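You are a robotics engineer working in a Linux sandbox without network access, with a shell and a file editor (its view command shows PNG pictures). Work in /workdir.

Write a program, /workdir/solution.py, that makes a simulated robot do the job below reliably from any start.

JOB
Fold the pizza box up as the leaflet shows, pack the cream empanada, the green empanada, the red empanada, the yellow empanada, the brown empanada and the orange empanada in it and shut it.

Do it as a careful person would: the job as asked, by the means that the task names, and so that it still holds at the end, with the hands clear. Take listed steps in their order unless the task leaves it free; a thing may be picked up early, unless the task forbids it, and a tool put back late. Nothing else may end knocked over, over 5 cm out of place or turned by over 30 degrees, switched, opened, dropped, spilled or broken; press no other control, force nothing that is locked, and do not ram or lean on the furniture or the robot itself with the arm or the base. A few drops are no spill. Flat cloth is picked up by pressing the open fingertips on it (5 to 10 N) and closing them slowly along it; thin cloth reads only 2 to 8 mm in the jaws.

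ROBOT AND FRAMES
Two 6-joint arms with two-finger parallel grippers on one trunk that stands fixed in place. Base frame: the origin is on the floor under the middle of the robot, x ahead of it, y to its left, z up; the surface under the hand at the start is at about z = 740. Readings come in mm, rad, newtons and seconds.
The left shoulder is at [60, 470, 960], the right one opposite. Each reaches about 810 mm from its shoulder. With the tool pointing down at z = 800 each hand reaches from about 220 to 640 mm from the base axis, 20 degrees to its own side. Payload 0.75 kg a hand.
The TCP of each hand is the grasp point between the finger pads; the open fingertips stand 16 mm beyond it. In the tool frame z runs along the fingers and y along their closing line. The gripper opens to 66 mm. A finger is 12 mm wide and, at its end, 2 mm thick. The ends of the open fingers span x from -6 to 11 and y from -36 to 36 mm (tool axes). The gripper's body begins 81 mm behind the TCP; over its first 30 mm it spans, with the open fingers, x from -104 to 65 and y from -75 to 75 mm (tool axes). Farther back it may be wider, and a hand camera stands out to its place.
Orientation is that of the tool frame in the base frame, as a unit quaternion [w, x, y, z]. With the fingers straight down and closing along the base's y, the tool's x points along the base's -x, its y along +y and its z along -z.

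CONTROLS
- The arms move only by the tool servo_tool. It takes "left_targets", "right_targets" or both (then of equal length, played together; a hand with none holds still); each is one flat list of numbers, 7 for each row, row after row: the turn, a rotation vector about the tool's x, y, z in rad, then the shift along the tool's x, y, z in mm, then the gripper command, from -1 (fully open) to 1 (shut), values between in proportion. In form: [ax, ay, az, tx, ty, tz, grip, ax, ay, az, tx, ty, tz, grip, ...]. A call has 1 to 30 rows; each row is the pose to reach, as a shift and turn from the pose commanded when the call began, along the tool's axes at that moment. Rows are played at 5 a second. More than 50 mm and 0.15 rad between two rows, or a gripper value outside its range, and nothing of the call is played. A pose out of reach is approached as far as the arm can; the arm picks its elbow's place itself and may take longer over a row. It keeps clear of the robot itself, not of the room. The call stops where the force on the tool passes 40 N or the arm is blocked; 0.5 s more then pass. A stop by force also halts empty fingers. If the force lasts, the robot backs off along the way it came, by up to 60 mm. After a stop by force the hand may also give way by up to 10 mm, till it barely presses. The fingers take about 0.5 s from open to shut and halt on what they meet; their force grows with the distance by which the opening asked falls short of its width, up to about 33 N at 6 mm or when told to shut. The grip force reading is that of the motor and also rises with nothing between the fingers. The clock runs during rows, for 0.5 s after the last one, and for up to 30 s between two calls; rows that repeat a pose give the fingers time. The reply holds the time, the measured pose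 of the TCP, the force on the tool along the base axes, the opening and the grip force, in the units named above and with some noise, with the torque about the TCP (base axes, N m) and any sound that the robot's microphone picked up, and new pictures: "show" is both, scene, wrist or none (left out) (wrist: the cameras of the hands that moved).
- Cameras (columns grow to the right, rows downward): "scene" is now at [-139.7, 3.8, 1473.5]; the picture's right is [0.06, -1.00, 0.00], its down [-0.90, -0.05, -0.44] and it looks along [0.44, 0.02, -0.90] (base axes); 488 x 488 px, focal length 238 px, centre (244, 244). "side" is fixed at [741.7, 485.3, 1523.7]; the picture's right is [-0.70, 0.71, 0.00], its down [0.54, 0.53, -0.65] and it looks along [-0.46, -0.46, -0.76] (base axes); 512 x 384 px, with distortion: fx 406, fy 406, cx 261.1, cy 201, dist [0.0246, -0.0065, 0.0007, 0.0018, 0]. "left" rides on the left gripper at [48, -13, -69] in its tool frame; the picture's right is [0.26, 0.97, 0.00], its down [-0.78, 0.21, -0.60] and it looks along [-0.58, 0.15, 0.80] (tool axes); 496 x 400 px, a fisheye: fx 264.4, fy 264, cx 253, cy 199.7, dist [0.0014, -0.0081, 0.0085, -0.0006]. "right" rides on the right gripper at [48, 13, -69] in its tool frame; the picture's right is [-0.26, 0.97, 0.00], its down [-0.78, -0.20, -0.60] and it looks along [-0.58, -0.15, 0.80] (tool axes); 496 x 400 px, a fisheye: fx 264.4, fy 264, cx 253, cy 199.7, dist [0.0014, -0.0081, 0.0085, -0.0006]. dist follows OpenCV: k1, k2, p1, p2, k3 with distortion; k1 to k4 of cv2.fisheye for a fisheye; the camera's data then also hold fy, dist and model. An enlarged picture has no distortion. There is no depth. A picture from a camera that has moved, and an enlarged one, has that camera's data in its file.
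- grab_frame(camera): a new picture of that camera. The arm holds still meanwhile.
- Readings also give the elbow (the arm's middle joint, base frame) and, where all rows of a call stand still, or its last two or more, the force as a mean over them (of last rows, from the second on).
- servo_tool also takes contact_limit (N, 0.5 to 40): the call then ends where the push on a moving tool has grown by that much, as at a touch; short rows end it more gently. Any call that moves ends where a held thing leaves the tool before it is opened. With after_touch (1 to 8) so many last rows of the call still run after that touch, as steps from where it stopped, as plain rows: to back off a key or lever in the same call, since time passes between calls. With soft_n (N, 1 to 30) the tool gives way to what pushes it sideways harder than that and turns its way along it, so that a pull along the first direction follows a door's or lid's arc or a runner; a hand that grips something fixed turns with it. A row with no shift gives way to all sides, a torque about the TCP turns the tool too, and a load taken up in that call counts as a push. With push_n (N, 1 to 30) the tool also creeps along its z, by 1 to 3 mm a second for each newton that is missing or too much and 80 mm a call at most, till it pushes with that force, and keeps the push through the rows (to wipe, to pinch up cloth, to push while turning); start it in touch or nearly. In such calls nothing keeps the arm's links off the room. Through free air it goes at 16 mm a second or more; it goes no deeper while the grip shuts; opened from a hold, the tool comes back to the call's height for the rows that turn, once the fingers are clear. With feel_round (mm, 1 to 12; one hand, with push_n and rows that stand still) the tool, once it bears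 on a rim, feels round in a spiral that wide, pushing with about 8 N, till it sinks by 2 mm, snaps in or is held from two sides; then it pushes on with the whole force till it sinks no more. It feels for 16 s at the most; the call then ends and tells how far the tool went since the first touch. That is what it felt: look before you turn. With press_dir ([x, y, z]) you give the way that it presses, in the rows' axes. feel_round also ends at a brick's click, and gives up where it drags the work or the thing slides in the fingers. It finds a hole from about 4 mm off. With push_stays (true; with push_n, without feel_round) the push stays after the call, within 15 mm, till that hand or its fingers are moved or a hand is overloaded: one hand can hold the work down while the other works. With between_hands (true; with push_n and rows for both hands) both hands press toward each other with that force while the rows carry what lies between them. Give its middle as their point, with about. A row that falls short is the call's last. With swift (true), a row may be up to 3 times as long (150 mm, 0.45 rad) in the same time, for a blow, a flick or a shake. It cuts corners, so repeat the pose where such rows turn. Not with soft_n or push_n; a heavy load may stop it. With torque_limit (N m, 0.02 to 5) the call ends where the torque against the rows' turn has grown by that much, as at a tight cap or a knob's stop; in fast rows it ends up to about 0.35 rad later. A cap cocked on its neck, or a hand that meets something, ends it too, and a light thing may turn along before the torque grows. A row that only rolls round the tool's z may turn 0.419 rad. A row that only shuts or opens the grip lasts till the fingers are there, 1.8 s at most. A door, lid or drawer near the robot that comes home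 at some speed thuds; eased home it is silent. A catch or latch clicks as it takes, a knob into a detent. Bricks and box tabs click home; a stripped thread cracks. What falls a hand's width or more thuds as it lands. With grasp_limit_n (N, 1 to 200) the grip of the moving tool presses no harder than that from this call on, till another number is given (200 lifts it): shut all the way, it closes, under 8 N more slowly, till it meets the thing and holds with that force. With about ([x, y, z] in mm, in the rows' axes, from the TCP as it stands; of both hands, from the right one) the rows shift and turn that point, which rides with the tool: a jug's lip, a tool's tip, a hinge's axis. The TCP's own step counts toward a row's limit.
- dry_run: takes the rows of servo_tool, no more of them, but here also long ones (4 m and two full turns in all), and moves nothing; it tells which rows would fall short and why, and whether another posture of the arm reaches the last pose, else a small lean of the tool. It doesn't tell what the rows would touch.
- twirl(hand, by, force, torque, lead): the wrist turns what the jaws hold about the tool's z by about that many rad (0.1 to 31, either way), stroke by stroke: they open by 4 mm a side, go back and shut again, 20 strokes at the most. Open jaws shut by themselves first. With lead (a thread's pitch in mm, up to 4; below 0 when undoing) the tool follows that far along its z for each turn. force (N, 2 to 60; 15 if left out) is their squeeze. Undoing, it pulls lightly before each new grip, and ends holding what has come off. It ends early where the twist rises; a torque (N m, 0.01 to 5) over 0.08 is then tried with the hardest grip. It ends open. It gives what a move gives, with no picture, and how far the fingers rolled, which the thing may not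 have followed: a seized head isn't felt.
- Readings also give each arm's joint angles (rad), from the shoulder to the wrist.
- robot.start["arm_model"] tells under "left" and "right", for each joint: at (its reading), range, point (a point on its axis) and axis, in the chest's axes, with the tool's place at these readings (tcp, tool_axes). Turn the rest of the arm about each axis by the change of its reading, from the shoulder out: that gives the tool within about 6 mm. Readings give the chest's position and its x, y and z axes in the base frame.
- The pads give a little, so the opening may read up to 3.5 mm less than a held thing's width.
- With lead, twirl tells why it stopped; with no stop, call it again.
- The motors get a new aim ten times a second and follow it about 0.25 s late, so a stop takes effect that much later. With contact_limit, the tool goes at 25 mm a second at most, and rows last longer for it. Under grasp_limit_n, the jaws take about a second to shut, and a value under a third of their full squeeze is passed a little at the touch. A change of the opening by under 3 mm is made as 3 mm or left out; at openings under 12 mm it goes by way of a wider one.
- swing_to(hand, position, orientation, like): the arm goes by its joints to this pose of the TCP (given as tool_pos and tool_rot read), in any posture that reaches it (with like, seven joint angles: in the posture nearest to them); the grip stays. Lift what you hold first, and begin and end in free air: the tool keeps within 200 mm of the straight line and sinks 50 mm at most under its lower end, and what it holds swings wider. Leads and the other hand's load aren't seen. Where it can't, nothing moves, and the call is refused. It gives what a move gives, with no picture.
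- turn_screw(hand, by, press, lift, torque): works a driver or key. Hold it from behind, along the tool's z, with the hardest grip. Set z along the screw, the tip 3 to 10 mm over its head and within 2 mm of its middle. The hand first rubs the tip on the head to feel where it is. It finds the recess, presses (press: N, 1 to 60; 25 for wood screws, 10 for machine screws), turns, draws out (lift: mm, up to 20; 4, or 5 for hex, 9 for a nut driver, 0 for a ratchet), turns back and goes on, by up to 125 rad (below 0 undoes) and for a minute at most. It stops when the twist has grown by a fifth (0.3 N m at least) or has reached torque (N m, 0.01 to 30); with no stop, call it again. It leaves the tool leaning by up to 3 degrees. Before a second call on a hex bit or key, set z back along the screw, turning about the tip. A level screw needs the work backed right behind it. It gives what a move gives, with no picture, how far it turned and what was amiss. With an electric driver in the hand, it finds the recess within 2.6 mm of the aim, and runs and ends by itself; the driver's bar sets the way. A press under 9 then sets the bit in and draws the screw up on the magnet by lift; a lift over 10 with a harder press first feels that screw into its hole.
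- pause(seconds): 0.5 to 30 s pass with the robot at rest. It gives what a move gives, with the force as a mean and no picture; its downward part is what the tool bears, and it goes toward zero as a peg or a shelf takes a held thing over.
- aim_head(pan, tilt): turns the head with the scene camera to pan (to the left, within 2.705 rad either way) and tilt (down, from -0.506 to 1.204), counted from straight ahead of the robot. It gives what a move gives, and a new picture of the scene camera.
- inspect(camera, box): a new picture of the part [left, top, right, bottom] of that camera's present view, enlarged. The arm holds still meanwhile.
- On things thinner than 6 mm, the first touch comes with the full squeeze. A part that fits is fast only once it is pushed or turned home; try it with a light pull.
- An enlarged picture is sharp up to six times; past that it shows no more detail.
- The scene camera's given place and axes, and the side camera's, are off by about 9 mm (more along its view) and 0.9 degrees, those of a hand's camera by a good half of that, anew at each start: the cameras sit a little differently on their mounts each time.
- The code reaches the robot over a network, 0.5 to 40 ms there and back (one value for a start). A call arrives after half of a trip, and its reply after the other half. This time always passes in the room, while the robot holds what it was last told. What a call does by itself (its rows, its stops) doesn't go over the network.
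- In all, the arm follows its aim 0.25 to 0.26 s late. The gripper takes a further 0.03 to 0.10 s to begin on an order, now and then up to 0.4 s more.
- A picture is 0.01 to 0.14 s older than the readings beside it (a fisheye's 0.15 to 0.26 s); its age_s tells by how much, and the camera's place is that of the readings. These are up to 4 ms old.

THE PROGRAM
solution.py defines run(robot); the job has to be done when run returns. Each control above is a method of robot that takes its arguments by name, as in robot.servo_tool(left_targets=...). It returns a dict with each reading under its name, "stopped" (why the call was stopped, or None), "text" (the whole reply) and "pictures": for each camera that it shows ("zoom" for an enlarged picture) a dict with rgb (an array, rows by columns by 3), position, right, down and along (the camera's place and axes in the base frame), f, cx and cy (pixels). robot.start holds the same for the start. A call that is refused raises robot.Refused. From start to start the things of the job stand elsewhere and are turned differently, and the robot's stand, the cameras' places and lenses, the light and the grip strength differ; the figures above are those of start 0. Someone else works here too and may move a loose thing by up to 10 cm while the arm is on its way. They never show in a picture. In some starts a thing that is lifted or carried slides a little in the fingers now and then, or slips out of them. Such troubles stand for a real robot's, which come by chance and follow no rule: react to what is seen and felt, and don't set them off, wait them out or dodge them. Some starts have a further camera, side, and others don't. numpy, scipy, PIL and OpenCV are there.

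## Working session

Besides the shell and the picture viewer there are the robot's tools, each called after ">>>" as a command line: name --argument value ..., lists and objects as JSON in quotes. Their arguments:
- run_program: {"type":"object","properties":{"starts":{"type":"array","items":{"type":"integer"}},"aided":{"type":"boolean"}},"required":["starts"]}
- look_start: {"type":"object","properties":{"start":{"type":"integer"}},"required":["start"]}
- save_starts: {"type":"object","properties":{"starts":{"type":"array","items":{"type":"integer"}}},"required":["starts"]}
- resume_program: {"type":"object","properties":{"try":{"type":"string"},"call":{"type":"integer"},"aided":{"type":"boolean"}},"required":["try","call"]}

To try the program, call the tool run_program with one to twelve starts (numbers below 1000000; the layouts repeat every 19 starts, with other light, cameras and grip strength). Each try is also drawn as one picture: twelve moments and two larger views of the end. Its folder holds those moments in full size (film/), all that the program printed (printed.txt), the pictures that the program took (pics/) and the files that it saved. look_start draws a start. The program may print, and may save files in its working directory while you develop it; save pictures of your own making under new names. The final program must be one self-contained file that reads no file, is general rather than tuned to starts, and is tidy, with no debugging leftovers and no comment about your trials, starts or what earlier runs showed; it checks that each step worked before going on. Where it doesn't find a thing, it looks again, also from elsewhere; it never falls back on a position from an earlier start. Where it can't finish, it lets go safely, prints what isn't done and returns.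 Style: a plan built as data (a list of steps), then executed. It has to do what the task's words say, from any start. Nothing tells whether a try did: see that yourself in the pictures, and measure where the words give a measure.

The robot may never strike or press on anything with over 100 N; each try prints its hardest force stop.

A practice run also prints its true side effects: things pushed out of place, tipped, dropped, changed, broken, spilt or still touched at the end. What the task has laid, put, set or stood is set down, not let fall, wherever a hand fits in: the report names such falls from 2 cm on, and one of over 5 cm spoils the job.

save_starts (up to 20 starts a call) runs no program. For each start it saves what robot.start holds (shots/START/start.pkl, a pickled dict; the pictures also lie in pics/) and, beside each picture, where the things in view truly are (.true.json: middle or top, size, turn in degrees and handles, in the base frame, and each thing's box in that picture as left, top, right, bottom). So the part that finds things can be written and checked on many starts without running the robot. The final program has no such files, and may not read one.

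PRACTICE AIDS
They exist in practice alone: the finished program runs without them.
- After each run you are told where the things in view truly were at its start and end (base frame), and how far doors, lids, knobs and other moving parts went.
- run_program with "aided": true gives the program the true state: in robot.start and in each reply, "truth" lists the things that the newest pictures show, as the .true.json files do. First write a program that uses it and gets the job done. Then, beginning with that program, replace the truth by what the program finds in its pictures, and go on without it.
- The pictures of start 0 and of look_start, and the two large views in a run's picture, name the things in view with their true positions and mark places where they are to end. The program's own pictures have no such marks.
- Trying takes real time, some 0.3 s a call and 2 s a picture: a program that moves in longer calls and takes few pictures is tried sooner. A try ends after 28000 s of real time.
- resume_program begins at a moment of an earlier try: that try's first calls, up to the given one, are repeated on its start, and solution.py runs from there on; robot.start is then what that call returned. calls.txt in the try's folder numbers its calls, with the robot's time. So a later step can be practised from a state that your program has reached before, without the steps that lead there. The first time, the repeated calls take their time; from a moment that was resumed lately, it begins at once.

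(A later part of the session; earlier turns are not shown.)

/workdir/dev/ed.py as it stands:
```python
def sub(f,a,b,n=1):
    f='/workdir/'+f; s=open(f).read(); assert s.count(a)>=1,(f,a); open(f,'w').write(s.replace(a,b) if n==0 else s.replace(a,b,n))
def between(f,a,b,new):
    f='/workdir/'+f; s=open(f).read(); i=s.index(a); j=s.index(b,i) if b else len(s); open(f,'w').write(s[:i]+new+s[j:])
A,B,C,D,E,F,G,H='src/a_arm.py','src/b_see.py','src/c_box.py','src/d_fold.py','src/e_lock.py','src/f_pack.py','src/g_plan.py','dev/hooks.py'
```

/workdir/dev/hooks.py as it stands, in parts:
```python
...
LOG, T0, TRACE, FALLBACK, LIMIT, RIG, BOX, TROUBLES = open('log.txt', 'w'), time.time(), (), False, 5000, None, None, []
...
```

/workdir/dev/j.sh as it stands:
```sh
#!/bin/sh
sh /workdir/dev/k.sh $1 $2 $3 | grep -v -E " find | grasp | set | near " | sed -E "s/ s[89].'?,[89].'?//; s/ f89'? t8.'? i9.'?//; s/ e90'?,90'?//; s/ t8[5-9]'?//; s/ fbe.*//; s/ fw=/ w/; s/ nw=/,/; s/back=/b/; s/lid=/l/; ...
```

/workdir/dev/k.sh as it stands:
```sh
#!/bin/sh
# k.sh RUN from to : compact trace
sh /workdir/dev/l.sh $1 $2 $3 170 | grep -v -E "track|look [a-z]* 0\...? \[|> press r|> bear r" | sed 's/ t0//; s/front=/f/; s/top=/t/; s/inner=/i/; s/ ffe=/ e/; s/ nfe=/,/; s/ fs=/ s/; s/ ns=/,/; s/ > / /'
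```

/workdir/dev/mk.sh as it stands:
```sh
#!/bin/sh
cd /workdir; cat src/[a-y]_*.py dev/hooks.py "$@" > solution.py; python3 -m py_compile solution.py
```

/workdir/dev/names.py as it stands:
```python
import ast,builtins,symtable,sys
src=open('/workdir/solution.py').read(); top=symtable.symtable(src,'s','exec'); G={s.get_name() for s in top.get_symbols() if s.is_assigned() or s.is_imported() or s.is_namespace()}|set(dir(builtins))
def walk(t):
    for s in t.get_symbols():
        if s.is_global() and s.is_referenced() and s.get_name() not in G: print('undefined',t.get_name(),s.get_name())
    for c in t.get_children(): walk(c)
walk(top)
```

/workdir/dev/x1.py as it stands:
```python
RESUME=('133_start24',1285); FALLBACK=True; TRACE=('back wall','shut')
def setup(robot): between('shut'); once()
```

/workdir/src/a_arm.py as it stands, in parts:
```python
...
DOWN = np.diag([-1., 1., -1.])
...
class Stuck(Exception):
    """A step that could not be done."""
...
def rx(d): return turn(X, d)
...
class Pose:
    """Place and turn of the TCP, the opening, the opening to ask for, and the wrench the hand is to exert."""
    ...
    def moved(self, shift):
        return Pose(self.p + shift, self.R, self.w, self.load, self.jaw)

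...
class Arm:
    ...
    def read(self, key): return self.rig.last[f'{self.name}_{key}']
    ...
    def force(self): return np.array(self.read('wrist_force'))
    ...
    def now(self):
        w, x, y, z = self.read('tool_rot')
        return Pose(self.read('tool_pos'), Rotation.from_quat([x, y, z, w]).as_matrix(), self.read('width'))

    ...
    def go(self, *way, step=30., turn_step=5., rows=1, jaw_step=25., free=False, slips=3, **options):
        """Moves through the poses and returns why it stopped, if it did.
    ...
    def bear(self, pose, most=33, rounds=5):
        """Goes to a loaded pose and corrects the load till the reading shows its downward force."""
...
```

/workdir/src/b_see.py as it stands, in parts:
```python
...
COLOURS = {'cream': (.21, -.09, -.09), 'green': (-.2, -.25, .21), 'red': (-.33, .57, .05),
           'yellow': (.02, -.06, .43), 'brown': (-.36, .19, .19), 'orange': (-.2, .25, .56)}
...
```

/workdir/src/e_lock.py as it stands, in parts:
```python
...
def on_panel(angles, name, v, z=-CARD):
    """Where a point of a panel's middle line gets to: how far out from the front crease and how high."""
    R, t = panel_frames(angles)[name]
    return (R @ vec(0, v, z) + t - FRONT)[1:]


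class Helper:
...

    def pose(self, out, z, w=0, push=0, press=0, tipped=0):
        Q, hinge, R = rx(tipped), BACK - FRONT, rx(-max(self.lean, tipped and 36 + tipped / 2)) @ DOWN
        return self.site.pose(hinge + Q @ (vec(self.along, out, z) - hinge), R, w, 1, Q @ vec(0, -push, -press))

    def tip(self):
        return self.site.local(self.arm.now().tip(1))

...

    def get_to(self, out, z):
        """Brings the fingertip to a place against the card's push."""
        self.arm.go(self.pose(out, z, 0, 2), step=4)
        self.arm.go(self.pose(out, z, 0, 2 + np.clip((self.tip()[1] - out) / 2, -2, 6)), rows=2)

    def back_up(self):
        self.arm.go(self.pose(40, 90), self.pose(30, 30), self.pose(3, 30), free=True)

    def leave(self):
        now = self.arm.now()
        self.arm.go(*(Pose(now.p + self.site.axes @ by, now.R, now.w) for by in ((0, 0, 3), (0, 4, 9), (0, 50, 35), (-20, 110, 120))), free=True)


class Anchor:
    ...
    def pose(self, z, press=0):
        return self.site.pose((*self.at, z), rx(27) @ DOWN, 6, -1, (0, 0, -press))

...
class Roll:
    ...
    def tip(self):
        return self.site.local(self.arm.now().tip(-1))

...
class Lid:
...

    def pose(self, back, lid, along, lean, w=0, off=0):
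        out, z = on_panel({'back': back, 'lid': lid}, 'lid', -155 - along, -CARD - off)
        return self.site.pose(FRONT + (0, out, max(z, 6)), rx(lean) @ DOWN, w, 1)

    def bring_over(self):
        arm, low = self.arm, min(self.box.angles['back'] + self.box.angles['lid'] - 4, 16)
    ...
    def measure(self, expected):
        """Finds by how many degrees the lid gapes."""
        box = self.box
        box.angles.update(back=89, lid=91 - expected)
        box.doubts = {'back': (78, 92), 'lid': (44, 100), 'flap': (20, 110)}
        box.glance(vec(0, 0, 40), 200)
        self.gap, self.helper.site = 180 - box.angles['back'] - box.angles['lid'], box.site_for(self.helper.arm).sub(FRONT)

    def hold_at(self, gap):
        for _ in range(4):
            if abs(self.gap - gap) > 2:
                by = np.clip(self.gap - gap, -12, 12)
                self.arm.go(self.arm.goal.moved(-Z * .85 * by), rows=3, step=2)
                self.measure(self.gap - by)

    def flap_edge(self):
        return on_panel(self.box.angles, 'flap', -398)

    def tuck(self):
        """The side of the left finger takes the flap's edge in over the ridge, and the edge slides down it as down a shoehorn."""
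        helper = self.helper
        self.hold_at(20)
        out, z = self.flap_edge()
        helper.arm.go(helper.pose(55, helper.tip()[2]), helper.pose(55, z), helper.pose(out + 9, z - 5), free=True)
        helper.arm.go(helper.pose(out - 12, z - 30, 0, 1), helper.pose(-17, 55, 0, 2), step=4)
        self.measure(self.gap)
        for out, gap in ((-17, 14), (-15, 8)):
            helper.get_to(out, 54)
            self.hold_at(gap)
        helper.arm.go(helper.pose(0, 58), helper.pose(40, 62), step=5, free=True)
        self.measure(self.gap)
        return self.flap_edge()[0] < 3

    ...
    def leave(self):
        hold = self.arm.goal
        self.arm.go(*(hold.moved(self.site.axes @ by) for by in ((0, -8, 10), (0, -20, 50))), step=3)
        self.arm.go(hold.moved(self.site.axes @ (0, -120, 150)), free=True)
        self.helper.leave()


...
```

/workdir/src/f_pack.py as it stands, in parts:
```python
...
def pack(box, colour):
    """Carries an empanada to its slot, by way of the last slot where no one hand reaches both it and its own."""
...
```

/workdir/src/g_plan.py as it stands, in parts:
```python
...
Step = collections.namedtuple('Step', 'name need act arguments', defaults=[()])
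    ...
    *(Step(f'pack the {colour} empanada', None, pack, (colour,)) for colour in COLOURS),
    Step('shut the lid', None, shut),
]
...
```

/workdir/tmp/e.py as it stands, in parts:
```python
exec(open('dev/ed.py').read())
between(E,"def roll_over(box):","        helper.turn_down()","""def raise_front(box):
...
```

```bash
cd /workdir && sh dev/j.sh 135 1285 1400 | cut -c1-170
```

```text
1285 STEP shut the lid sim 1734 real 0 [350 -69 7] w93,93 f53 b22
1297 back_up l [-12 3 31] w0 g18 F[-2 4 2] [350 -70 7] b22 f53' w93',93' 
1299 bring_over r [-2 -440 28] w0 g18 F[0 0 1] [350 -70 7] b22 f53 w93,93 
1302 bring_over r [6 -155 107] w45 g1 F[-2 -2 2] [350 -70 7] b90 l46 f53' w93,93' 
1304 bring_over r [5 -174 78] w59 g1 F[-4 -9 18] [352 -68 7] b91 l54 f53' w93',93' 
1305 measure back 90/91 lid 56/54 flap 54/?
1307 hold_at r [5 -173 78] w60 g3 F[-8 -13 28] [354 -67 7] b91 l55 f53' w93',93' 
1308 measure back 90/91 lid 56/55 flap 52/?
1309 ! row 5 (right hand):  limit at 40 N 
1310 hold_at r [4 -174 78] w59 g1 F[-1 -0 2] [355 -66 7] b91 l55 f53' w93',93' STOP
1311 measure back 90/91 lid 56/55 flap 56/?
1313 hold_at r [4 -173 77] w59 g2 F[-5 -7 17] [356 -66 7] b91 l55 f53' w93',93' 
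1314 measure back 90/91 lid 56/55 flap 51/?
1316 hold_at r [5 -173 77] w60 g4 F[-9 -13 29] [358 -64 7] b91 l55 f53' w93',93' 
1317 measure back 89/91 lid 56/55 flap 50/?
1319 tuck l [-15 1 145] w0 g18 F[-2 2 0] [359 -64 7] b87 l82 f43 w93',93' 
1321 tuck l [-10 -20 59] w0 g18 F[-1 2 6] [359 -69 7] b87 l82' f28 w93',93' 
1322 measure back 90/87 lid 88/82 flap 23/28
1324 get_to l [-7 -19 59] w0 g18 F[-3 5 5] [361 -75 8] b87 l82' f26 w93',93' 
1326 get_to l [-7 -19 59] w0 g18 F[-1 6 5] [361 -76 8] b87 l82' f26 w93',93' 
1328 hold_at r [-2 -171 64] w59 g1 F[3 1 -4] [361 -76 7] b87 l82' f26 w93',93' 
1329 measure back 88/87 lid 90/? flap 21/26
1331 hold_at r [-3 -165 73] w59 g1 F[4 -1 -5] [362 -77 8] b87 l82' f25 w93',93' 
1332 measure back 88/87 lid 90/? flap 22/25
1334 hold_at r [-1 -165 87] w58 g0 F[-1 -0 -3] [362 -77 8] b88 l90 f26 w93',93' 
1335 measure back 88/88 lid 89/90 flap 23/26
1337 hold_at r [0 -163 98] w58 g0 F[-0 -0 -2] [362 -77 8] b88 l90 f26 w93',93' 
1338 measure back 89/88 lid 88/90 flap 25/26
1340 get_to l [-8 -17 59] w0 g18 F[-3 5 4] [364 -81 8] b87 l90 f27 w93',93' 
1342 get_to l [-8 -18 59] w0 g18 F[-2 3 4] [364 -81 8] b87 l90 f27 w93',93' 
1344 hold_at r [-1 -163 101] w58 g0 F[-1 -0 -2] [364 -81 8] b87 l90 f27 w93',93' 
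1345 measure back 89/87 lid 88/90 flap 26/27
1347 hold_at r [-1 -159 106] w58 g0 F[0 -1 -3] [364 -81 8] b87 l90 f27 w93',93' 
1348 measure back 89/87 lid 88/90 flap 26/27
1350 hold_at r [-1 -159 110] w58 g0 F[1 -0 -3] [364 -81 8] b87 l90 f27 w93',93' 
1351 measure back 89/87 lid 88/90 flap 26/27
1353 hold_at r [-2 -159 114] w58 g0 F[0 0 -3] [364 -81 8] b87 l90 f27 w93',93' 
1354 measure back 89/87 lid 88/90 flap 26/27
1356 tuck l [-11 41 61] w0 g18 F[3 -4 -3] [364 -81 8] b76 l59 f27' w93,93' 
1357 measure back 82/76 lid 54/59 flap 30/27
1359 press_home r [-1 -147 87] w56 g0 F[-4 -4 25] [364 -82 8] b90 l86 f43 w93',93' 
1361 press_home l [-6 -29 91] w0 g18 F[-3 4 0] [364 -82 8] b90 l86 f43 w93',93' 
1363 press_home l [-10 -31 54] w0 g18 F[1 -2 12] [364 -82 8] b90 l90 f3 w93',93' 
1365 press_home l [-12 -28 56] w0 g18 F[0 -0 -3] [364 -82 8] b90 l88 f14 w93',93' 
1367 leave r [-7 -173 117] w58 g0 F[-0 -0 -2] [364 -85 7] b87 l91 f20 w93',93' 
1369 leave r [-5 -271 221] w58 g0 F[-1 -0 -3] [364 -85 7] b88 l91 f20 w93',93 
1371 leave l [-35 80 178] w0 g18 F[3 -3 -1] [364 -85 7] b53 l57 f26 w91,93 
1372 measure back 91/53 BAD lid 88/57 BAD flap 78/26 BAD
1373 TROUBLE the lid does not stay shut
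1374 END sim 1833 real 239 [364 -85 7] w91,93 f26 b53 l57
1374 ENOUGH once
```

```bash
cd /workdir && grep -E "^13(02|04|07|16|19) " runs/135_start24/log.txt | cut -c1-200; python3 dev/m.py 135 2 620 1302 1305 1317 1319
```

```text
1302       > bring_over r [   6. -155.  107.] w45 g1 F[-2. -2.  2.] [350 -70 7 t0] top=88 back=90 lid=46 flap=53' fw=93 nw=93' 
1304       > bring_over r [   5. -174.   78.] w59 g1 F[-4. -9. 18.] [352 -68 7 t0] top=88 back=91 lid=54 flap=53' fw=93' nw=93' 
1307       > hold_at r [   5. -173.   78.] w60 g3 F[ -8. -13.  28.] [354 -67 7 t0] top=88 back=91 lid=55 flap=53' fw=93' nw=93' 
1316       > hold_at r [   5. -173.   77.] w60 g4 F[ -9. -13.  29.] [358 -64 7 t0] top=88 back=91 lid=55 flap=53' fw=93' nw=93' 
1319       > tuck l [-15.   1. 145.] w0 g18 F[-2.  2.  0.] [359 -64 7 t0] top=88 back=87 lid=82 flap=43 fw=93' nw=93' 
/workdir/runs/135_start24 4
```

View /workdir/tmp/m.png

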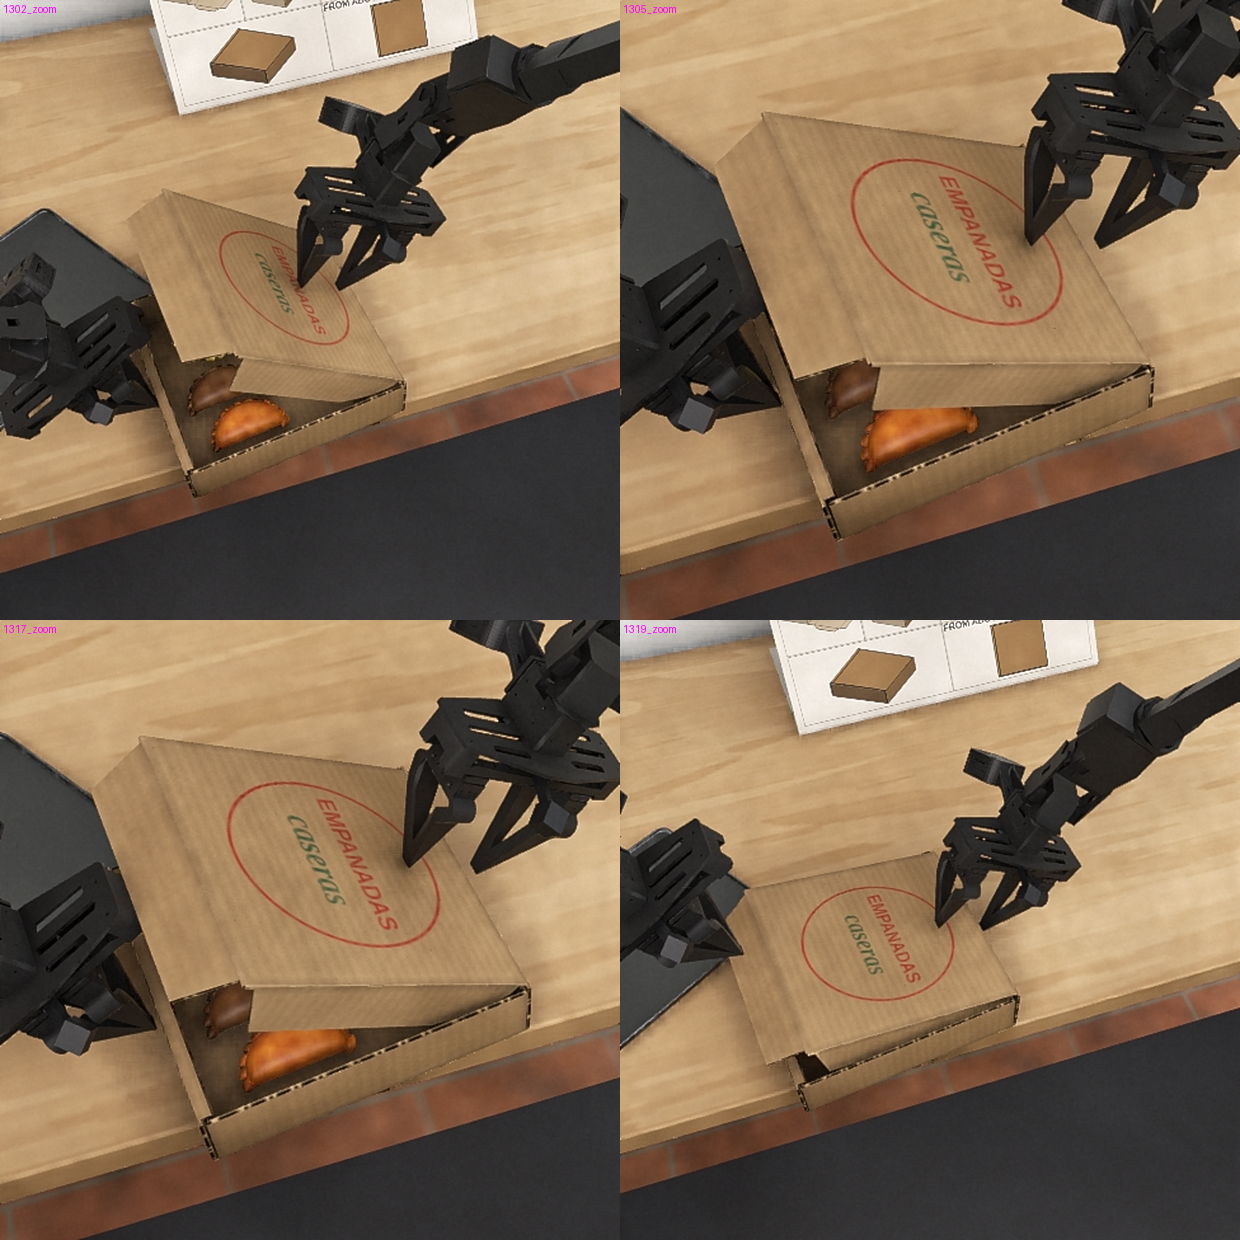

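```bash
cd /workdir && python3 - <<'E'
exec(open('dev/ed.py').read())
sub(E,"def pose(self, out, z, w=0, push=0, press=0, tipped=0):","def pose(self, out, z, w=0, push=0, press=0, tipped=0, lean=0):")
sub(E,"rx(-max(self.lean, tipped and 36 + tipped / 2))","rx(-max(self.lean, lean, tipped and 36 + tipped / 2))")
sub(E,"""        self.arm.go(self.pose(40, 90), self.pose(30, 30), self.pose(3, 30), free=True)""",
"""        \"\"\"Keeps the box from sliding, the hand lying low under the flap's way.\"\"\"
        self.arm.go(*(self.pose(*to, lean=50) for to in ((40, 90), (30, 30), (4, 28))), free=True)""")
sub(E,"""                self.measure(self.gap - by)
""","""                self.measure(self.gap - by)
            if self.arm.force()[2] > 20:
                break
        return abs(self.gap - gap) < 5
""")
sub(E,"""        self.hold_at(20)
""","""        if not self.hold_at(20):
            raise Stuck('the lid does not come down')
""")
sub(E,"helper.pose(55, helper.tip()[2]), helper.pose(55, z)","helper.pose(55, helper.tip()[2], lean=45), helper.pose(55, z)")
sub(E,"return self.flap_edge()[0] < 3","return self.gap < 13 and self.flap_edge()[0] < 3")
E
sh dev/mk.sh dev/x1.py; python3 dev/names.py
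```

```text
(no output)
```

>>> resume_program --try "133_start24" --call 1285 --aided true

```text
start 24: the program ran to its end; ended at 1813 s after 72 calls; force stops 0; side effects: empanada was let fall 3 cm into its place; picture: runs/136_start24/film.png
truly, at the start (base frame, mm): pizza box middle [477.0, -319.0, 741.0], turned 142.0 degrees; empanada middle [405.0, 211.0, 754.0], turned -143.0 degrees; pizza box inside top [476.0, -320.0, 743.0], turned 142.0 degrees; empanada middle [487.0, 265.0, 754.0], turned -153.0 degrees; empanada middle [447.0, 145.0, 754.0], turned -150.0 degrees; empanada middle [530.0, 199.0, 754.0], turned -140.0 degrees; empanada middle [490.0, 80.0, 754.0], turned -142.0 degrees; empanada middle [572.0, 134.0, 754.0], turned -151.0 degrees; baking sheet middle [488.0, 174.0, 744.0], turned -147.0 degrees; pizza box right side middle [378.0, -241.0, 741.0], turned to 0.0 degrees (shut 90.0, open 0.0); pizza box right front ear middle [459.0, -137.0, 741.0], turned to 0.0 degrees (shut 90.0, open 0.0); pizza box right back ear middle [298.0, -344.0, 741.0], turned to 0.0 degrees (shut 90.0, open 0.0); pizza box front wall middle [557.0, -215.0, 741.0], turned to -0.0 degrees (shut 90.0, open 0.0); pizza box wall top middle [574.0, -194.0, 741.0], turned to 0.0 degrees (shut 90.0, open 0.0); pizza box inner wall middle [591.0, -172.0, 741.0], turned to 0.0 degrees (shut 90.0, open 0.0); pizza box back wall middle [397.0, -422.0, 741.0], turned to -0.0 degrees (shut 90.0, open 0.0)
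truly, at the end (base frame, mm): pizza box middle [351.0, -77.0, 741.0], turned -172.0 degrees; empanada middle [412.0, -113.0, 753.0], turned -81.0 degrees; pizza box inside top [351.0, -79.0, 743.0], turned -172.0 degrees; empanada middle [488.0, 269.0, 754.0], turned -144.0 degrees; empanada middle [354.0, -118.0, 753.0], turned -84.0 degrees; empanada middle [393.0, -33.0, 753.0], turned 96.0 degrees; empanada middle [342.0, -30.0, 753.0], turned -81.0 degrees; empanada middle [296.0, -45.0, 753.0], turned -83.0 degrees; baking sheet middle [488.0, 173.0, 744.0], turned -147.0 degrees; right succulent trough middle [635.0, 585.0, 798.0], turned -90.0 degrees; pizza box wall top middle [337.0, 26.0, 790.0], turned to 87.8 degrees (shut 90.0, open 0.0)
truly, parts that move: pizza box right side turns from 90 (shut) to 0 (open) degrees: 0 at the start, 0 to 89.5 on the way, 89.5 at the end; pizza box right front ear turns from 90 (shut) to 0 (open) degrees: 0 at the start, 0 to 89.6 on the way, 89.6 at the end; pizza box right back ear turns from 90 (shut) to 0 (open) degrees: 0 at the start, 0 to 94.1 on the way, 89.5 at the end; pizza box front wall turns from 90 (shut) to 0 (open) degrees: -0 at the start, -0 to 89.4 on the way, 89.4 at the end; pizza box wall top turns from 90 (shut) to 0 (open) degrees: 0 at the start, 0 to 87.9 on the way, 87.8 at the end; pizza box inner wall turns from 90 (shut) to 0 (open) degrees: 0 at the start, 0 to 91.4 on the way, 91.4 at the end; pizza box back wall turns from 90 (shut) to 0 (open) degrees: -0 at the start, -0 to 90.6 on the way, 87.5 at the end; pizza box lid flap turns from 90 (shut) to 0 (open) degrees: 53 at the start, 53 to 111.4 on the way, 85.4 at the end
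0 troubles
```

```bash
cd /workdir && sh dev/j.sh 136 1285 1400 | cut -c1-170 | sed -E "s/ w9.'?,9.'?//"
```

```text
1285 STEP shut the lid sim 1734 real 0 [350 -69 7] f53 b22
1297 back_up l [-8 3 28] w0 g17 F[-1 2 2] [350 -73 7] b22 f53' 
1299 bring_over r [-4 -438 28] w0 g17 F[0 0 1] [350 -74 7] b22 f53 
1302 bring_over r [7 -156 108] w46 g0 F[-2 -2 2] [350 -74 7] b90 l47 f53' 
1304 bring_over r [4 -175 68] w57 g0 F[0 -2 3] [350 -74 7] b91 l67 f53 
1305 measure back 90/91 lid 68/67 flap 48/53
1307 tuck l [-10 22 102] w0 g16 F[-2 3 -1] [350 -73 7] b91 l67 f53 
1309 tuck l [-9 -20 57] w0 g17 F[-2 5 2] [351 -75 7] b86 l76 f99 
1310 measure back 86/86 lid 76/76 flap 95/99
1312 get_to l [-10 -20 55] w0 g17 F[-3 6 2] [351 -76 7] b86 l77 f102 
1314 get_to l [-10 -21 55] w0 g17 F[-1 3 3] [351 -76 7] b86 l76 f104 
1316 hold_at r [5 -167 66] w58 g1 F[-1 -3 5] [351 -76 7] b86 l77 f104 
1317 measure back 87/86 lid 76/77 flap 100/104
1319 hold_at r [6 -165 66] w58 g2 F[-2 -3 10] [351 -76 7] b86 l76 f104 
1320 measure back 87/86 lid 76/76 flap 101/104
1322 hold_at r [5 -164 66] w59 g3 F[-3 -4 13] [351 -76 7] b88 l75 f106 
1323 measure back 91/88 lid 72/75 flap 100/106
1325 hold_at r [7 -157 66] w59 g4 F[-4 -6 16] [351 -76 7] b89 l74 f107 
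1326 measure back 90/89 lid 74/74 flap 97/107 BAD
1328 get_to l [-11 -14 50] w0 g17 F[-3 7 -1] [351 -76 7] b88 l76 f107 
1330 get_to l [-11 -14 50] w0 g16 F[-2 6 -1] [351 -76 7] b88 l76 f108 
1332 hold_at r [6 -156 63] w60 g7 F[-7 -7 23] [351 -75 7] b90 l75 f111 
1333 measure back 91/90 lid 76/75 flap 92/111 BAD
1335 tuck l [-14 38 61] w0 g17 F[3 -3 -2] [351 -77 7] b88 l94 f86 
1336 measure back 87/88 lid 94/94 flap 88/86
1338 press_home r [4 -165 50] w59 g2 F[0 -1 3] [351 -77 8] b88 l94 f86 
1340 press_home l [-6 -30 91] w0 g17 F[-2 4 1] [351 -77 8] b88 l94 f86 
1342 press_home l [-13 -27 45] w0 g16 F[2 -1 5] [351 -77 8] b88 l94' f85 
1344 press_home l [-13 -29 56] w0 g16 F[0 0 -3] [351 -77 8] b88 l94' f86 
1346 leave r [1 -184 99] w58 g0 F[1 1 -3] [351 -77 8] b88 l94 f85 
1348 leave r [4 -284 199] w58 g0 F[1 1 -2] [351 -77 8] b88 l94 f85 
1350 leave l [-37 81 175] w0 g16 F[2 -3 -1] [351 -77 8] b88 l94' f85 
1351 measure back 88/88 lid 93/94 flap 72/85 BAD
1352 STEP the end now sim 1805 real 146 [351 -77 8] f85 b88 l94
1357 END sim 1812 real 151 [351 -77 8] f85' b88 l94
```

```bash
cd /workdir && python3 - <<'E'
exec(open('dev/ed.py').read())
sub(E,"def pose(self, back, lid, along, lean, w=0, off=0):","def pose(self, back, lid, along, lean, w=0, off=0, press=0):")
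sub(E,"rx(lean) @ DOWN, w, 1)\n\n    def bring_over","rx(lean) @ DOWN, w, 1, -press * Z)\n\n    def bring_over")
between(E,"    def flap_edge(self):","    def leave(self):\n        hold",'''    def bear_down(self, force):
        hold = self.arm.goal
        self.arm.bear(Pose((*hold.p[:2], self.arm.now().p[2]), hold.R, hold.w, self.pose(*self.LOWER[-1], press=force).load), rounds=2)
        self.measure(max(self.gap - 3, 0))

    def flap_edge(self):
        return on_panel(self.box.angles, 'flap', -398)

    def tuck(self):
        """The side of the left finger takes the flap's edge in over the ridge, and the edge slides down it as down a shoehorn."""
        helper = self.helper
        if not self.hold_at(20):
            raise Stuck('the lid does not come down')
        out, z = self.flap_edge()
        helper.arm.go(helper.pose(55, helper.tip()[2], lean=45), helper.pose(55, z), helper.pose(out + 8, z - 3), free=True)
        helper.arm.go(helper.pose(out - 10, z - 20, 0, 1), helper.pose(-17, 62, 0, 2), step=4)
        self.measure(self.gap - 3)
        helper.get_to(-17, 46)
        self.measure(self.gap - 4)
        for force, aside in ((14, 0), (21, 0), (27, 8), (30, -16), (30, 8)):
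            self.bear_down(force)
            if self.gap < 9:
                break
            helper.along += aside
            helper.get_to(-16, 47)
        helper.arm.go(helper.pose(-10, 54), helper.pose(0, 57), helper.pose(40, 62), step=4, free=True)
        self.measure(2)
        return self.gap < 11 and self.flap_edge()[0] < 5

    def press_home(self):
        helper = self.helper
        helper.arm.go(helper.pose(20, 100), helper.pose(-30, 90), free=True)
        helper.arm.go(helper.pose(-30, 51), helper.pose(-30, 49, press=8), step=5)
        helper.arm.go(helper.pose(-30, 60), step=3)

''')
sub(E,"""        hold = self.arm.goal
        self.arm.go(*(hold.moved(self.site""","""        hold = self.arm.now()
        self.arm.go(*(hold.moved(self.site""")
E
sh dev/mk.sh dev/x1.py; python3 dev/names.py
```

```text
(no output)
```

>>> resume_program --try "133_start24" --call 1285 --aided true

```text
start 24: the program ran to its end; ended at 1818 s after 83 calls; force stops 0; side effects: empanada was let fall 3 cm into its place; picture: runs/137_start24/film.png
truly, at the start (base frame, mm): pizza box middle [477.0, -319.0, 741.0], turned 142.0 degrees; empanada middle [405.0, 211.0, 754.0], turned -143.0 degrees; pizza box inside top [476.0, -320.0, 743.0], turned 142.0 degrees; empanada middle [487.0, 265.0, 754.0], turned -153.0 degrees; empanada middle [447.0, 145.0, 754.0], turned -150.0 degrees; empanada middle [530.0, 199.0, 754.0], turned -140.0 degrees; empanada middle [490.0, 80.0, 754.0], turned -142.0 degrees; empanada middle [572.0, 134.0, 754.0], turned -151.0 degrees; baking sheet middle [488.0, 174.0, 744.0], turned -147.0 degrees; pizza box right side middle [378.0, -241.0, 741.0], turned to 0.0 degrees (shut 90.0, open 0.0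); pizza box right front ear middle [459.0, -137.0, 741.0], turned to 0.0 degrees (shut 90.0, open 0.0); pizza box right back ear middle [298.0, -344.0, 741.0], turned to 0.0 degrees (shut 90.0, open 0.0); pizza box front wall middle [557.0, -215.0, 741.0], turned to -0.0 degrees (shut 90.0, open 0.0); pizza box wall top middle [574.0, -194.0, 741.0], turned to 0.0 degrees (shut 90.0, open 0.0); pizza box inner wall middle [591.0, -172.0, 741.0], turned to 0.0 degrees (shut 90.0, open 0.0); pizza box back wall middle [397.0, -422.0, 741.0], turned to -0.0 degrees (shut 90.0, open 0.0)
truly, at the end (base frame, mm): pizza box middle [349.0, -83.0, 741.0], turned -173.0 degrees; empanada middle [410.0, -118.0, 753.0], turned -81.0 degrees; pizza box inside top [349.0, -84.0, 743.0], turned -173.0 degrees; empanada middle [488.0, 269.0, 754.0], turned -144.0 degrees; empanada middle [352.0, -123.0, 753.0], turned -84.0 degrees; empanada middle [391.0, -37.0, 753.0], turned 96.0 degrees; empanada middle [340.0, -34.0, 753.0], turned -81.0 degrees; empanada middle [295.0, -49.0, 753.0], turned -83.0 degrees; baking sheet middle [488.0, 173.0, 744.0], turned -147.0 degrees; right succulent trough middle [635.0, 585.0, 798.0], turned -90.0 degrees; pizza box wall top middle [336.0, 20.0, 790.0], turned to 87.6 degrees (shut 90.0, open 0.0)
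truly, parts that move: pizza box right side turns from 90 (shut) to 0 (open) degrees: 0 at the start, 0 to 89.6 on the way, 89.6 at the end; pizza box right front ear turns from 90 (shut) to 0 (open) degrees: 0 at the start, 0 to 89.6 on the way, 89.6 at the end; pizza box right back ear turns from 90 (shut) to 0 (open) degrees: 0 at the start, 0 to 94.1 on the way, 89.4 at the end; pizza box front wall turns from 90 (shut) to 0 (open) degrees: -0 at the start, -0 to 89.4 on the way, 89.4 at the end; pizza box wall top turns from 90 (shut) to 0 (open) degrees: 0 at the start, 0 to 87.9 on the way, 87.6 at the end; pizza box inner wall turns from 90 (shut) to 0 (open) degrees: 0 at the start, 0 to 91.5 on the way, 91.5 at the end; pizza box back wall turns from 90 (shut) to 0 (open) degrees: -0 at the start, -0 to 90.6 on the way, 87.5 at the end; pizza box lid flap turns from 90 (shut) to 0 (open) degrees: 53 at the start, 53 to 107.5 on the way, 85.3 at the end
0 troubles
```

```bash
cd /workdir && sh dev/j.sh 137 1304 1400 | cut -c1-170 | sed -E "s/ w9.'?,9.'?//"; grep "> bear r" runs/137_start24/log.txt | cut -c1-130
```

```text
1304 bring_over r [4 -174 68] w57 g0 F[-1 -3 2] [351 -74 8] b91 l67 f53 
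1305 measure back 90/91 lid 68/67 flap 48/53
1307 tuck l [-10 21 105] w0 g17 F[-2 4 -0] [351 -73 8] b91 l67 f53 
1309 tuck l [-10 -19 63] w0 g16 F[-3 5 2] [351 -74 8] b85 l75 f98 
1310 measure back 86/85 lid 76/75 flap 95/98
1312 get_to l [-10 -20 47] w0 g16 F[-3 5 2] [351 -75 8] b86 l79 f103 
1314 get_to l [-10 -21 47] w0 g17 F[-3 4 3] [351 -75 8] b86 l79 f105 
1315 measure back 92/86 lid 74/79 flap 99/105
1318 measure back 91/86 lid 75/79 flap 102/102
1320 get_to l [-11 -15 44] w0 g17 F[-2 6 0] [351 -77 7] b86 l80 f104 
1322 get_to l [-11 -16 44] w0 g17 F[-2 6 -1] [351 -77 8] b86 l80 f105 
1325 measure back 91/86 lid 78/83 flap 97/107 BAD
1327 get_to l [-11 -13 41] w0 g17 F[-4 12 0] [351 -77 8] b86 l83 f107 
1329 get_to l [-11 -13 41] w0 g17 F[-3 11 1] [351 -77 8] b86 l83 f107 
1332 measure back 91/86 lid 79/83 flap 97/107 BAD
1334 get_to l [-11 -13 41] w0 g17 F[-8 11 2] [352 -77 8] b86 l84 f107 
1336 get_to l [-10 -13 41] w0 g16 F[-9 14 2] [352 -77 7] b86 l84 f107 
1339 measure back 91/86 lid 80/84 flap 96/107 BAD
1341 get_to l [-10 -13 42] w0 g16 F[7 -4 -8] [352 -77 7] b86 l84 f107 
1343 get_to l [-11 -13 42] w0 g16 F[6 2 -6] [352 -77 7] b86 l84 f108 
1346 measure back 91/86 lid 80/84 flap 97/107 BAD
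1348 tuck l [-23 39 60] w0 g16 F[3 -4 -2] [351 -79 8] b88 l84' f85 
1349 measure back 90/88 lid 92/84 BAD flap 74/85 BAD
1351 press_home l [-17 -28 90] w0 g17 F[-3 3 0] [351 -79 8] b88 l94 f85 
1353 press_home l [-19 -29 45] w0 g17 F[1 -0 5] [351 -79 8] b88 l94' f85 
1355 press_home l [-18 -31 60] w0 g16 F[0 -0 -3] [351 -79 8] b88 l94' f85 
1357 leave r [4 -187 95] w61 g0 F[2 2 -2] [349 -83 7] b88 l94 f85 
1359 leave r [6 -288 198] w61 g0 F[-0 -1 -2] [349 -83 7] b88 l94 f85 
1361 leave l [-37 76 183] w0 g16 F[2 -3 -0] [349 -83 7] b88 l94' f85 
1362 measure back 88/88 lid 93/94 flap 72/85 BAD
1363 STEP the end now sim 1810 real 157 [349 -83 7] f85 b88 l94
1368 END sim 1818 real 162 [349 -83 7] f85' b88 l94
1317       > bear r [   3. -162.   63.] w58 g1 F[ 0. -1. 12.] [351 -77 7 t0] top=88 back=86 lid=79 flap=102 fw=93' nw=93' 
1324       > bear r [   3. -161.   59.] w59 g4 F[-1. -4. 20.] [351 -77 8 t0] top=88 back=86 lid=83 flap=107 fw=93' nw=93' 
1331       > bear r [   4. -159.   59.] w60 g5 F[-3. -6. 30.] [351 -77 8 t0] top=88 back=86 lid=83 flap=107 fw=93' nw=93' 
1338       > bear r [   4. -159.   58.] w60 g5 F[-2. -6. 31.] [352 -77 7 t0] top=88 back=86 lid=84 flap=107 fw=93' nw=93' 
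1345       > bear r [   3. -159.   58.] w60 g7 F[-3. -4. 29.] [352 -77 7 t0] top=88 back=86 lid=84 flap=107 fw=93' nw=93' 
```

```bash
cd /workdir && python3 - <<'E'
exec(open('dev/ed.py').read())
between(E,"        self.measure(self.gap - 3)\n        helper.get_to","        self.measure(2)",'''        self.measure(self.gap - 3)
        helper.arm.go(helper.pose(-16, 46, 0, 1.5), step=4)
        for force in (20, 26, 31):
            self.bear_down(force)
            self.measure(12)
            if self.gap < 12:
                break
        helper.arm.go(helper.pose(-14, 56, 0, 1.5), helper.pose(0, 60), helper.pose(40, 62), step=4, free=True)
''')
sub(E,"        self.measure(max(self.gap - 3, 0))\n","")
between(E,"    def get_to(self, out, z):","    def back_up","")
open('src/f_pack.py','a').write('''

def count(box):
    """Packs again whatever has not stayed in the box."""
    for colour in COLOURS:
        pack(box, colour)
''')
sub(G,"    Step('shut the lid'","    Step('count the empanadas', None, count),\n    Step('shut the lid'")
E
cat > dev/x0.py <<'E'
FALLBACK=True; LIMIT=7000; TRACE=('roll the front','shut')
E
sh dev/mk.sh dev/x0.py; python3 dev/names.py; time python3 dev/plansim.py 2>&1 | tail -25 | cut -c1-200
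```

```text
 0  sns:(396,-116,-8)e0.09 rfwo:(324,-220,-8)L635 sbts:sd(372,-36,0)L494 moves 9
 1  rfwo:d(356,-212,0)L635 sbts:d(364,-44,0)L495 moves 7
 2  rfwo:(372,-244,3)L668 sbts:d(356,-132,3)L562 moves 5
 3  rfwo:(388,-244,9)L672 sbts:d(356,-60,9)L496 moves 6
 4  rfwo:(364,-236,-1)L661 sbts:d(372,-36,-1)L495 moves 5
 5  rfwo:d(356,-212,0)L635 sbts:sd(340,-68,8)L495 moves 7
 6  rfwo:d(356,-212,0)L635 sbts:sd(324,-140,8)L551 moves 10
 7  rfwo:d(356,-212,0)L635 sbts:sd(324,-84,8)L501 moves 9
 8  rfw:sd(356,-364,8)!6/0L770 rfwo:d(348,-332,8)!6/0L737 bbwu:sd(268,-204,24)!13/0L592 sbts:sd(364,-284,-4)!27/0L706 moves 14
 9  rfwo:d(356,-212,0)L635 sbts:d(364,-44,0)L495 moves 8
10  rfwo:(364,-236,0)L660 sbts:sd(332,-132,8)L547 moves 10
11  rfwo:(348,-228,-2)L648 sbts:d(340,-68,8)L495 moves 6
12  rfwo:d(356,-212,0)L635 sbts:sd(324,-140,8)L551 moves 8
13  rfwo:d(348,-220,0)L638 sbts:d(324,-100,12)!2/16L514 moves 11
14  rfwo:(332,-292,8)L694 bbwu:(356,-220,0)!8/0L642 sbts:d(340,-220,0)!15/0L635 moves 9
15  rfwo:(340,-228,-5)L647 sbts:sd(348,-60,4)L495 moves 7
16  tnbei:sd(452,-452,0)e0.12 rfwo:(364,-236,0)L660 sbts:sd(332,-140,8)L555 moves 9
17 none
18 none
real	2m45.888s
user	2m32.328s
sys	0m13.673s
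```

>>> run_program --starts '[38,39,40,41,42,44,45,46,48,51,52,54]' --aided true

```text
start 38: the program ran to its end; ended at 1607 s after 1126 calls; force stops 0; side effects: pz red broken; picture: runs/138_start38/film.png
truly, at the start (base frame, mm): pizza box middle [362.0, -110.0, 741.0], turned 172.0 degrees; empanada middle [316.0, 323.0, 754.0], turned -170.0 degrees; pizza box inside top [362.0, -112.0, 743.0], turned 172.0 degrees; empanada middle [414.0, 334.0, 754.0], turned -180.0 degrees; empanada middle [324.0, 246.0, 754.0], turned -177.0 degrees; empanada middle [422.0, 256.0, 754.0], turned -167.0 degrees; empanada middle [332.0, 168.0, 754.0], turned -169.0 degrees; empanada middle [430.0, 179.0, 754.0], turned -178.0 degrees; baking sheet middle [373.0, 252.0, 744.0], turned -174.0 degrees; pizza box right front ear middle [256.0, 39.0, 741.0], turned to -0.0 degrees (shut 90.0, open 0.0); pizza box right side middle [238.0, -92.0, 741.0], turned to 0.0 degrees (shut 90.0, open 0.0); pizza box front wall middle [380.0, 20.0, 741.0], turned to -0.0 degrees (shut 90.0, open 0.0); pizza box wall top middle [384.0, 47.0, 741.0], turned to 0.0 degrees (shut 90.0, open 0.0); pizza box inner wall middle [388.0, 73.0, 741.0], turned to 0.0 degrees (shut 90.0, open 0.0); pizza box right back ear middle [219.0, -221.0, 741.0], turned to 0.0 degrees (shut 90.0, open 0.0); pizza box back wall middle [344.0, -239.0, 741.0], turned to -0.0 degrees (shut 90.0, open 0.0)
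truly, at the end (base frame, mm): pizza box middle [335.0, -56.0, 741.0], turned -172.0 degrees; empanada middle [391.0, -104.0, 753.0], turned -88.0 degrees; pizza box inside top [335.0, -58.0, 743.0], turned -172.0 degrees; empanada middle [293.0, -113.0, 753.0], turned -89.0 degrees; empanada middle [321.0, 256.0, 748.0], turned -178.0 degrees; empanada middle [420.0, 261.0, 754.0], turned -169.0 degrees; empanada middle [327.0, 176.0, 754.0], turned -171.0 degrees; empanada middle [425.0, 183.0, 754.0], turned 180.0 degrees; pizza box lid flap middle [386.0, -402.0, 839.0], turned to 58.3 degrees (shut 90.0, open 0.0); baking sheet middle [371.0, 260.0, 744.0], turned -176.0 degrees; pizza box right lid wing middle [276.0, -313.0, 808.0], turned to 94.2 degrees (shut 90.0, open 0.0); right succulent trough middle [485.0, 685.0, 798.0], turned -90.0 degrees; pizza box lid middle [371.0, -302.0, 789.0], turned to -1.6 degrees (shut 90.0, open 0.0); pizza box wall top middle [320.0, 46.0, 790.0], turned to 85.8 degrees (shut 90.0, open 0.0); pizza box left front ear middle [392.0, 57.0, 766.0], turned to 89.6 degrees (shut 90.0, open 0.0); pizza box front wall middle [319.0, 50.0, 766.0], turned to 89.4 degrees (shut 90.0, open 0.0)
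truly, parts that move: pizza box right front ear turns from 90 (shut) to 0 (open) degrees: -0 at the start, -29.5 to 145.4 on the way, 89.6 at the end; pizza box right side turns from 90 (shut) to 0 (open) degrees: 0 at the start, -0.2 to 148.3 on the way, 89 at the end; pizza box front wall turns from 90 (shut) to 0 (open) degrees: -0 at the start, -5.2 to 90.6 on the way, 89.4 at the end; pizza box wall top turns from 90 (shut) to 0 (open) degrees: 0 at the start, -0.2 to 86.1 on the way, 85.8 at the end; pizza box inner wall turns from 90 (shut) to 0 (open) degrees: 0 at the start, 0 to 122.7 on the way, 93.3 at the end; pizza box right back ear turns from 90 (shut) to 0 (open) degrees: 0 at the start, -29.1 to 172 on the way, 93.3 at the end; pizza box back wall turns from 90 (shut) to 0 (open) degrees: -0 at the start, -6.1 to 60.9 on the way, 19.5 at the end; pizza box lid flap turns from 90 (shut) to 0 (open) degrees: 0 at the start, -0.2 to 117.9 on the way, 58.3 at the end
Stopped, because the red empanada is not where it was. Not done: pack the red empanada; pa
6 troubles

start 39: the program ran to its end; ended at 1712 s after 1191 calls; force stops 0; side effects: none; picture: runs/138_start39/film.png
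truly, at the start (base frame, mm): pizza box middle [412.0, -269.0, 741.0], turned 144.0 degrees; empanada middle [527.0, 206.0, 754.0], turned 76.0 degrees; pizza box inside top [411.0, -270.0, 743.0], turned 144.0 degrees; empanada middle [495.0, 112.0, 754.0], turned 66.0 degrees; empanada middle [453.0, 230.0, 754.0], turned 69.0 degrees; empanada middle [421.0, 136.0, 754.0], turned 79.0 degrees; empanada middle [378.0, 255.0, 754.0], turned 77.0 degrees; empanada middle [347.0, 161.0, 754.0], turned 68.0 degrees; pizza box right front ear middle [390.0, -88.0, 741.0], turned to 0.0 degrees (shut 90.0, open 0.0); pizza box right side middle [311.0, -194.0, 741.0], turned to 0.0 degrees (shut 90.0, open 0.0); baking sheet middle [438.0, 183.0, 744.0], turned 72.0 degrees; pizza box front wall middle [490.0, -163.0, 741.0], turned to -0.0 degrees (shut 90.0, open 0.0); pizza box wall top middle [506.0, -141.0, 741.0], turned to -0.0 degrees (shut 90.0, open 0.0); pizza box inner wall middle [522.0, -119.0, 741.0], turned to 0.0 degrees (shut 90.0, open 0.0); pizza box right back ear middle [234.0, -299.0, 741.0], turned to 0.0 degrees (shut 90.0, open 0.0); pizza box back wall middle [335.0, -374.0, 741.0], turned to -0.0 degrees (shut 90.0, open 0.0)
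truly, at the end (base frame, mm): pizza box middle [356.0, -68.0, 741.0], turned -176.0 degrees; empanada middle [412.0, -107.0, 753.0], turned 95.0 degrees; pizza box inside top [356.0, -70.0, 743.0], turned -176.0 degrees; empanada middle [307.0, -105.0, 753.0], turned 95.0 degrees; empanada middle [359.0, -110.0, 753.0], turned 92.0 degrees; empanada middle [403.0, -16.0, 753.0], turned 93.0 degrees; empanada middle [354.0, -22.0, 753.0], turned 95.0 degrees; empanada middle [303.0, -26.0, 753.0], turned 93.0 degrees; baking sheet middle [438.0, 183.0, 744.0], turned 72.0 degrees; right succulent trough middle [585.0, 635.0, 798.0], turned -90.0 degrees; pizza box wall top middle [348.0, 35.0, 790.0], turned to 80.4 degrees (shut 90.0, open 0.0); pizza box front wall middle [348.0, 39.0, 766.0], turned to 89.5 degrees (shut 90.0, open 0.0); pizza box inner wall middle [349.0, 32.0, 767.0], turned to 98.6 degrees (shut 90.0, open 0.0)
truly, parts that move: pizza box right front ear turns from 90 (shut) to 0 (open) degrees: 0 at the start, -27.8 to 146.6 on the way, 89.6 at the end; pizza box right side turns from 90 (shut) to 0 (open) degrees: 0 at the start, -0.1 to 147.8 on the way, 90.7 at the end; pizza box front wall turns from 90 (shut) to 0 (open) degrees: -0 at the start, -7.6 to 90.6 on the way, 89.5 at the end; pizza box wall top turns from 90 (shut) to 0 (open) degrees: -0 at the start, -0.3 to 82.3 on the way, 80.4 at the end; pizza box inner wall turns from 90 (shut) to 0 (open) degrees: 0 at the start, 0 to 132 on the way, 98.6 at the end; pizza box right back ear turns from 90 (shut) to 0 (open) degrees: 0 at the start, -27.8 to 172 on the way, 89.5 at the end; pizza box back wall turns from 90 (shut) to 0 (open) degrees: -0 at the start, -2.4 to 90.6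 on the way, 87.5 at the end; pizza box left lid wing turns from 90 (shut) to 0 (open) degrees: 0 at the start, 0 to 160.3 on the way, 92.8 at the end
0 troubles

start 40: the program ran to its end; ended at 1638 s after 1144 calls; force stops 0; side effects: none; picture: runs/138_start40/film.png
truly, at the start (base frame, mm): pizza box middle [468.0, -434.0, 741.0], turned -177.0 degrees; empanada middle [375.0, 42.0, 754.0], turned -64.0 degrees; pizza box inside top [469.0, -436.0, 743.0], turned -177.0 degrees; empanada middle [338.0, 133.0, 754.0], turned -74.0 degrees; empanada middle [447.0, 70.0, 754.0], turned -71.0 degrees; empanada middle [411.0, 162.0, 754.0], turned -61.0 degrees; empanada middle [520.0, 100.0, 754.0], turned -63.0 degrees; empanada middle [483.0, 191.0, 754.0], turned -72.0 degrees; pizza box front wall middle [461.0, -304.0, 741.0], turned to -0.0 degrees (shut 90.0, open 0.0); pizza box wall top middle [459.0, -276.0, 741.0], turned to 0.0 degrees (shut 90.0, open 0.0); pizza box inner wall middle [457.0, -250.0, 741.0], turned to 0.0 degrees (shut 90.0, open 0.0); pizza box right front ear middle [335.0, -310.0, 741.0], turned to -0.0 degrees (shut 90.0, open 0.0); baking sheet middle [428.0, 116.0, 744.0], turned -68.0 degrees; pizza box right side middle [343.0, -442.0, 741.0], turned to 0.0 degrees (shut 90.0, open 0.0); pizza box left front ear middle [586.0, -295.0, 741.0], turned to -0.0 degrees (shut 90.0, open 0.0); pizza box left side middle [594.0, -427.0, 741.0], turned to 0.0 degrees (shut 90.0, open 0.0)
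truly, at the end (base frame, mm): pizza box middle [330.0, -144.0, 741.0], turned -173.0 degrees; empanada middle [387.0, -187.0, 753.0], turned -84.0 degrees; pizza box inside top [330.0, -146.0, 743.0], turned -173.0 degrees; empanada middle [288.0, -200.0, 753.0], turned -83.0 degrees; empanada middle [338.0, -193.0, 753.0], turned -82.0 degrees; empanada middle [377.0, -94.0, 753.0], turned -86.0 degrees; empanada middle [327.0, -104.0, 753.0], turned -82.0 degrees; empanada middle [276.0, -112.0, 753.0], turned -80.0 degrees; right succulent trough middle [535.0, 485.0, 798.0], turned -90.0 degrees; baking sheet middle [428.0, 116.0, 744.0], turned -68.0 degrees
truly, parts that move: pizza box front wall turns from 90 (shut) to 0 (open) degrees: -0 at the start, -7.7 to 90.6 on the way, 89.4 at the end; pizza box wall top turns from 90 (shut) to 0 (open) degrees: 0 at the start, -0.2 to 88.9 on the way, 87.1 at the end; pizza box inner wall turns from 90 (shut) to 0 (open) degrees: 0 at the start, 0 to 125.6 on the way, 92.3 at the end; pizza box right front ear turns from 90 (shut) to 0 (open) degrees: -0 at the start, -69.5 to 143.3 on the way, 89.6 at the end; pizza box right side turns from 90 (shut) to 0 (open) degrees: 0 at the start, -0.1 to 158.1 on the way, 89.6 at the end; pizza box left front ear turns from 90 (shut) to 0 (open) degrees: -0 at the start, -78.9 to 138.4 on the way, 89.6 at the end; pizza box left side turns from 90 (shut) to 0 (open) degrees: 0 at the start, -0.1 to 161.7 on the way, 90.1 at the end; pizza box right back ear turns from 90 (shut) to 0 (open) degrees: 0 at the start, -69.4 to 172 on the way, 89.4 at the end
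2 troubles

start 41: the program ran to its end; ended at 1640 s after 1130 calls; force stops 2, the hardest at 40 N; side effects: none; picture: runs/138_start41/film.png
truly, at the start (base frame, mm): pizza box middle [418.0, -178.0, 742.0], turned -171.0 degrees; empanada middle [518.0, 296.0, 754.0], turned -158.0 degrees; pizza box inside top [418.0, -180.0, 743.0], turned -171.0 degrees; empanada middle [612.0, 326.0, 754.0], turned -168.0 degrees; empanada middle [542.0, 221.0, 754.0], turned -165.0 degrees; empanada middle [636.0, 252.0, 754.0], turned -155.0 degrees; empanada middle [566.0, 147.0, 754.0], turned -157.0 degrees; empanada middle [660.0, 177.0, 754.0], turned -166.0 degrees; pizza box front wall middle [399.0, -49.0, 742.0], turned to -0.0 degrees (shut 90.0, open 0.0); pizza box wall top middle [395.0, -22.0, 742.0], turned to 0.0 degrees (shut 90.0, open 0.0); pizza box inner wall middle [390.0, 5.0, 742.0], turned to 0.0 degrees (shut 90.0, open 0.0); pizza box right front ear middle [274.0, -66.0, 742.0], turned to -0.0 degrees (shut 90.0, open 0.0); pizza box right side middle [294.0, -197.0, 742.0], turned to -0.0 degrees (shut 90.0, open 0.0); pizza box left front ear middle [522.0, -29.0, 742.0], turned to -0.0 degrees (shut 90.0, open 0.0); pizza box left side middle [542.0, -160.0, 742.0], turned to -0.0 degrees (shut 90.0, open 0.0); baking sheet middle [588.0, 238.0, 744.0], turned -162.0 degrees
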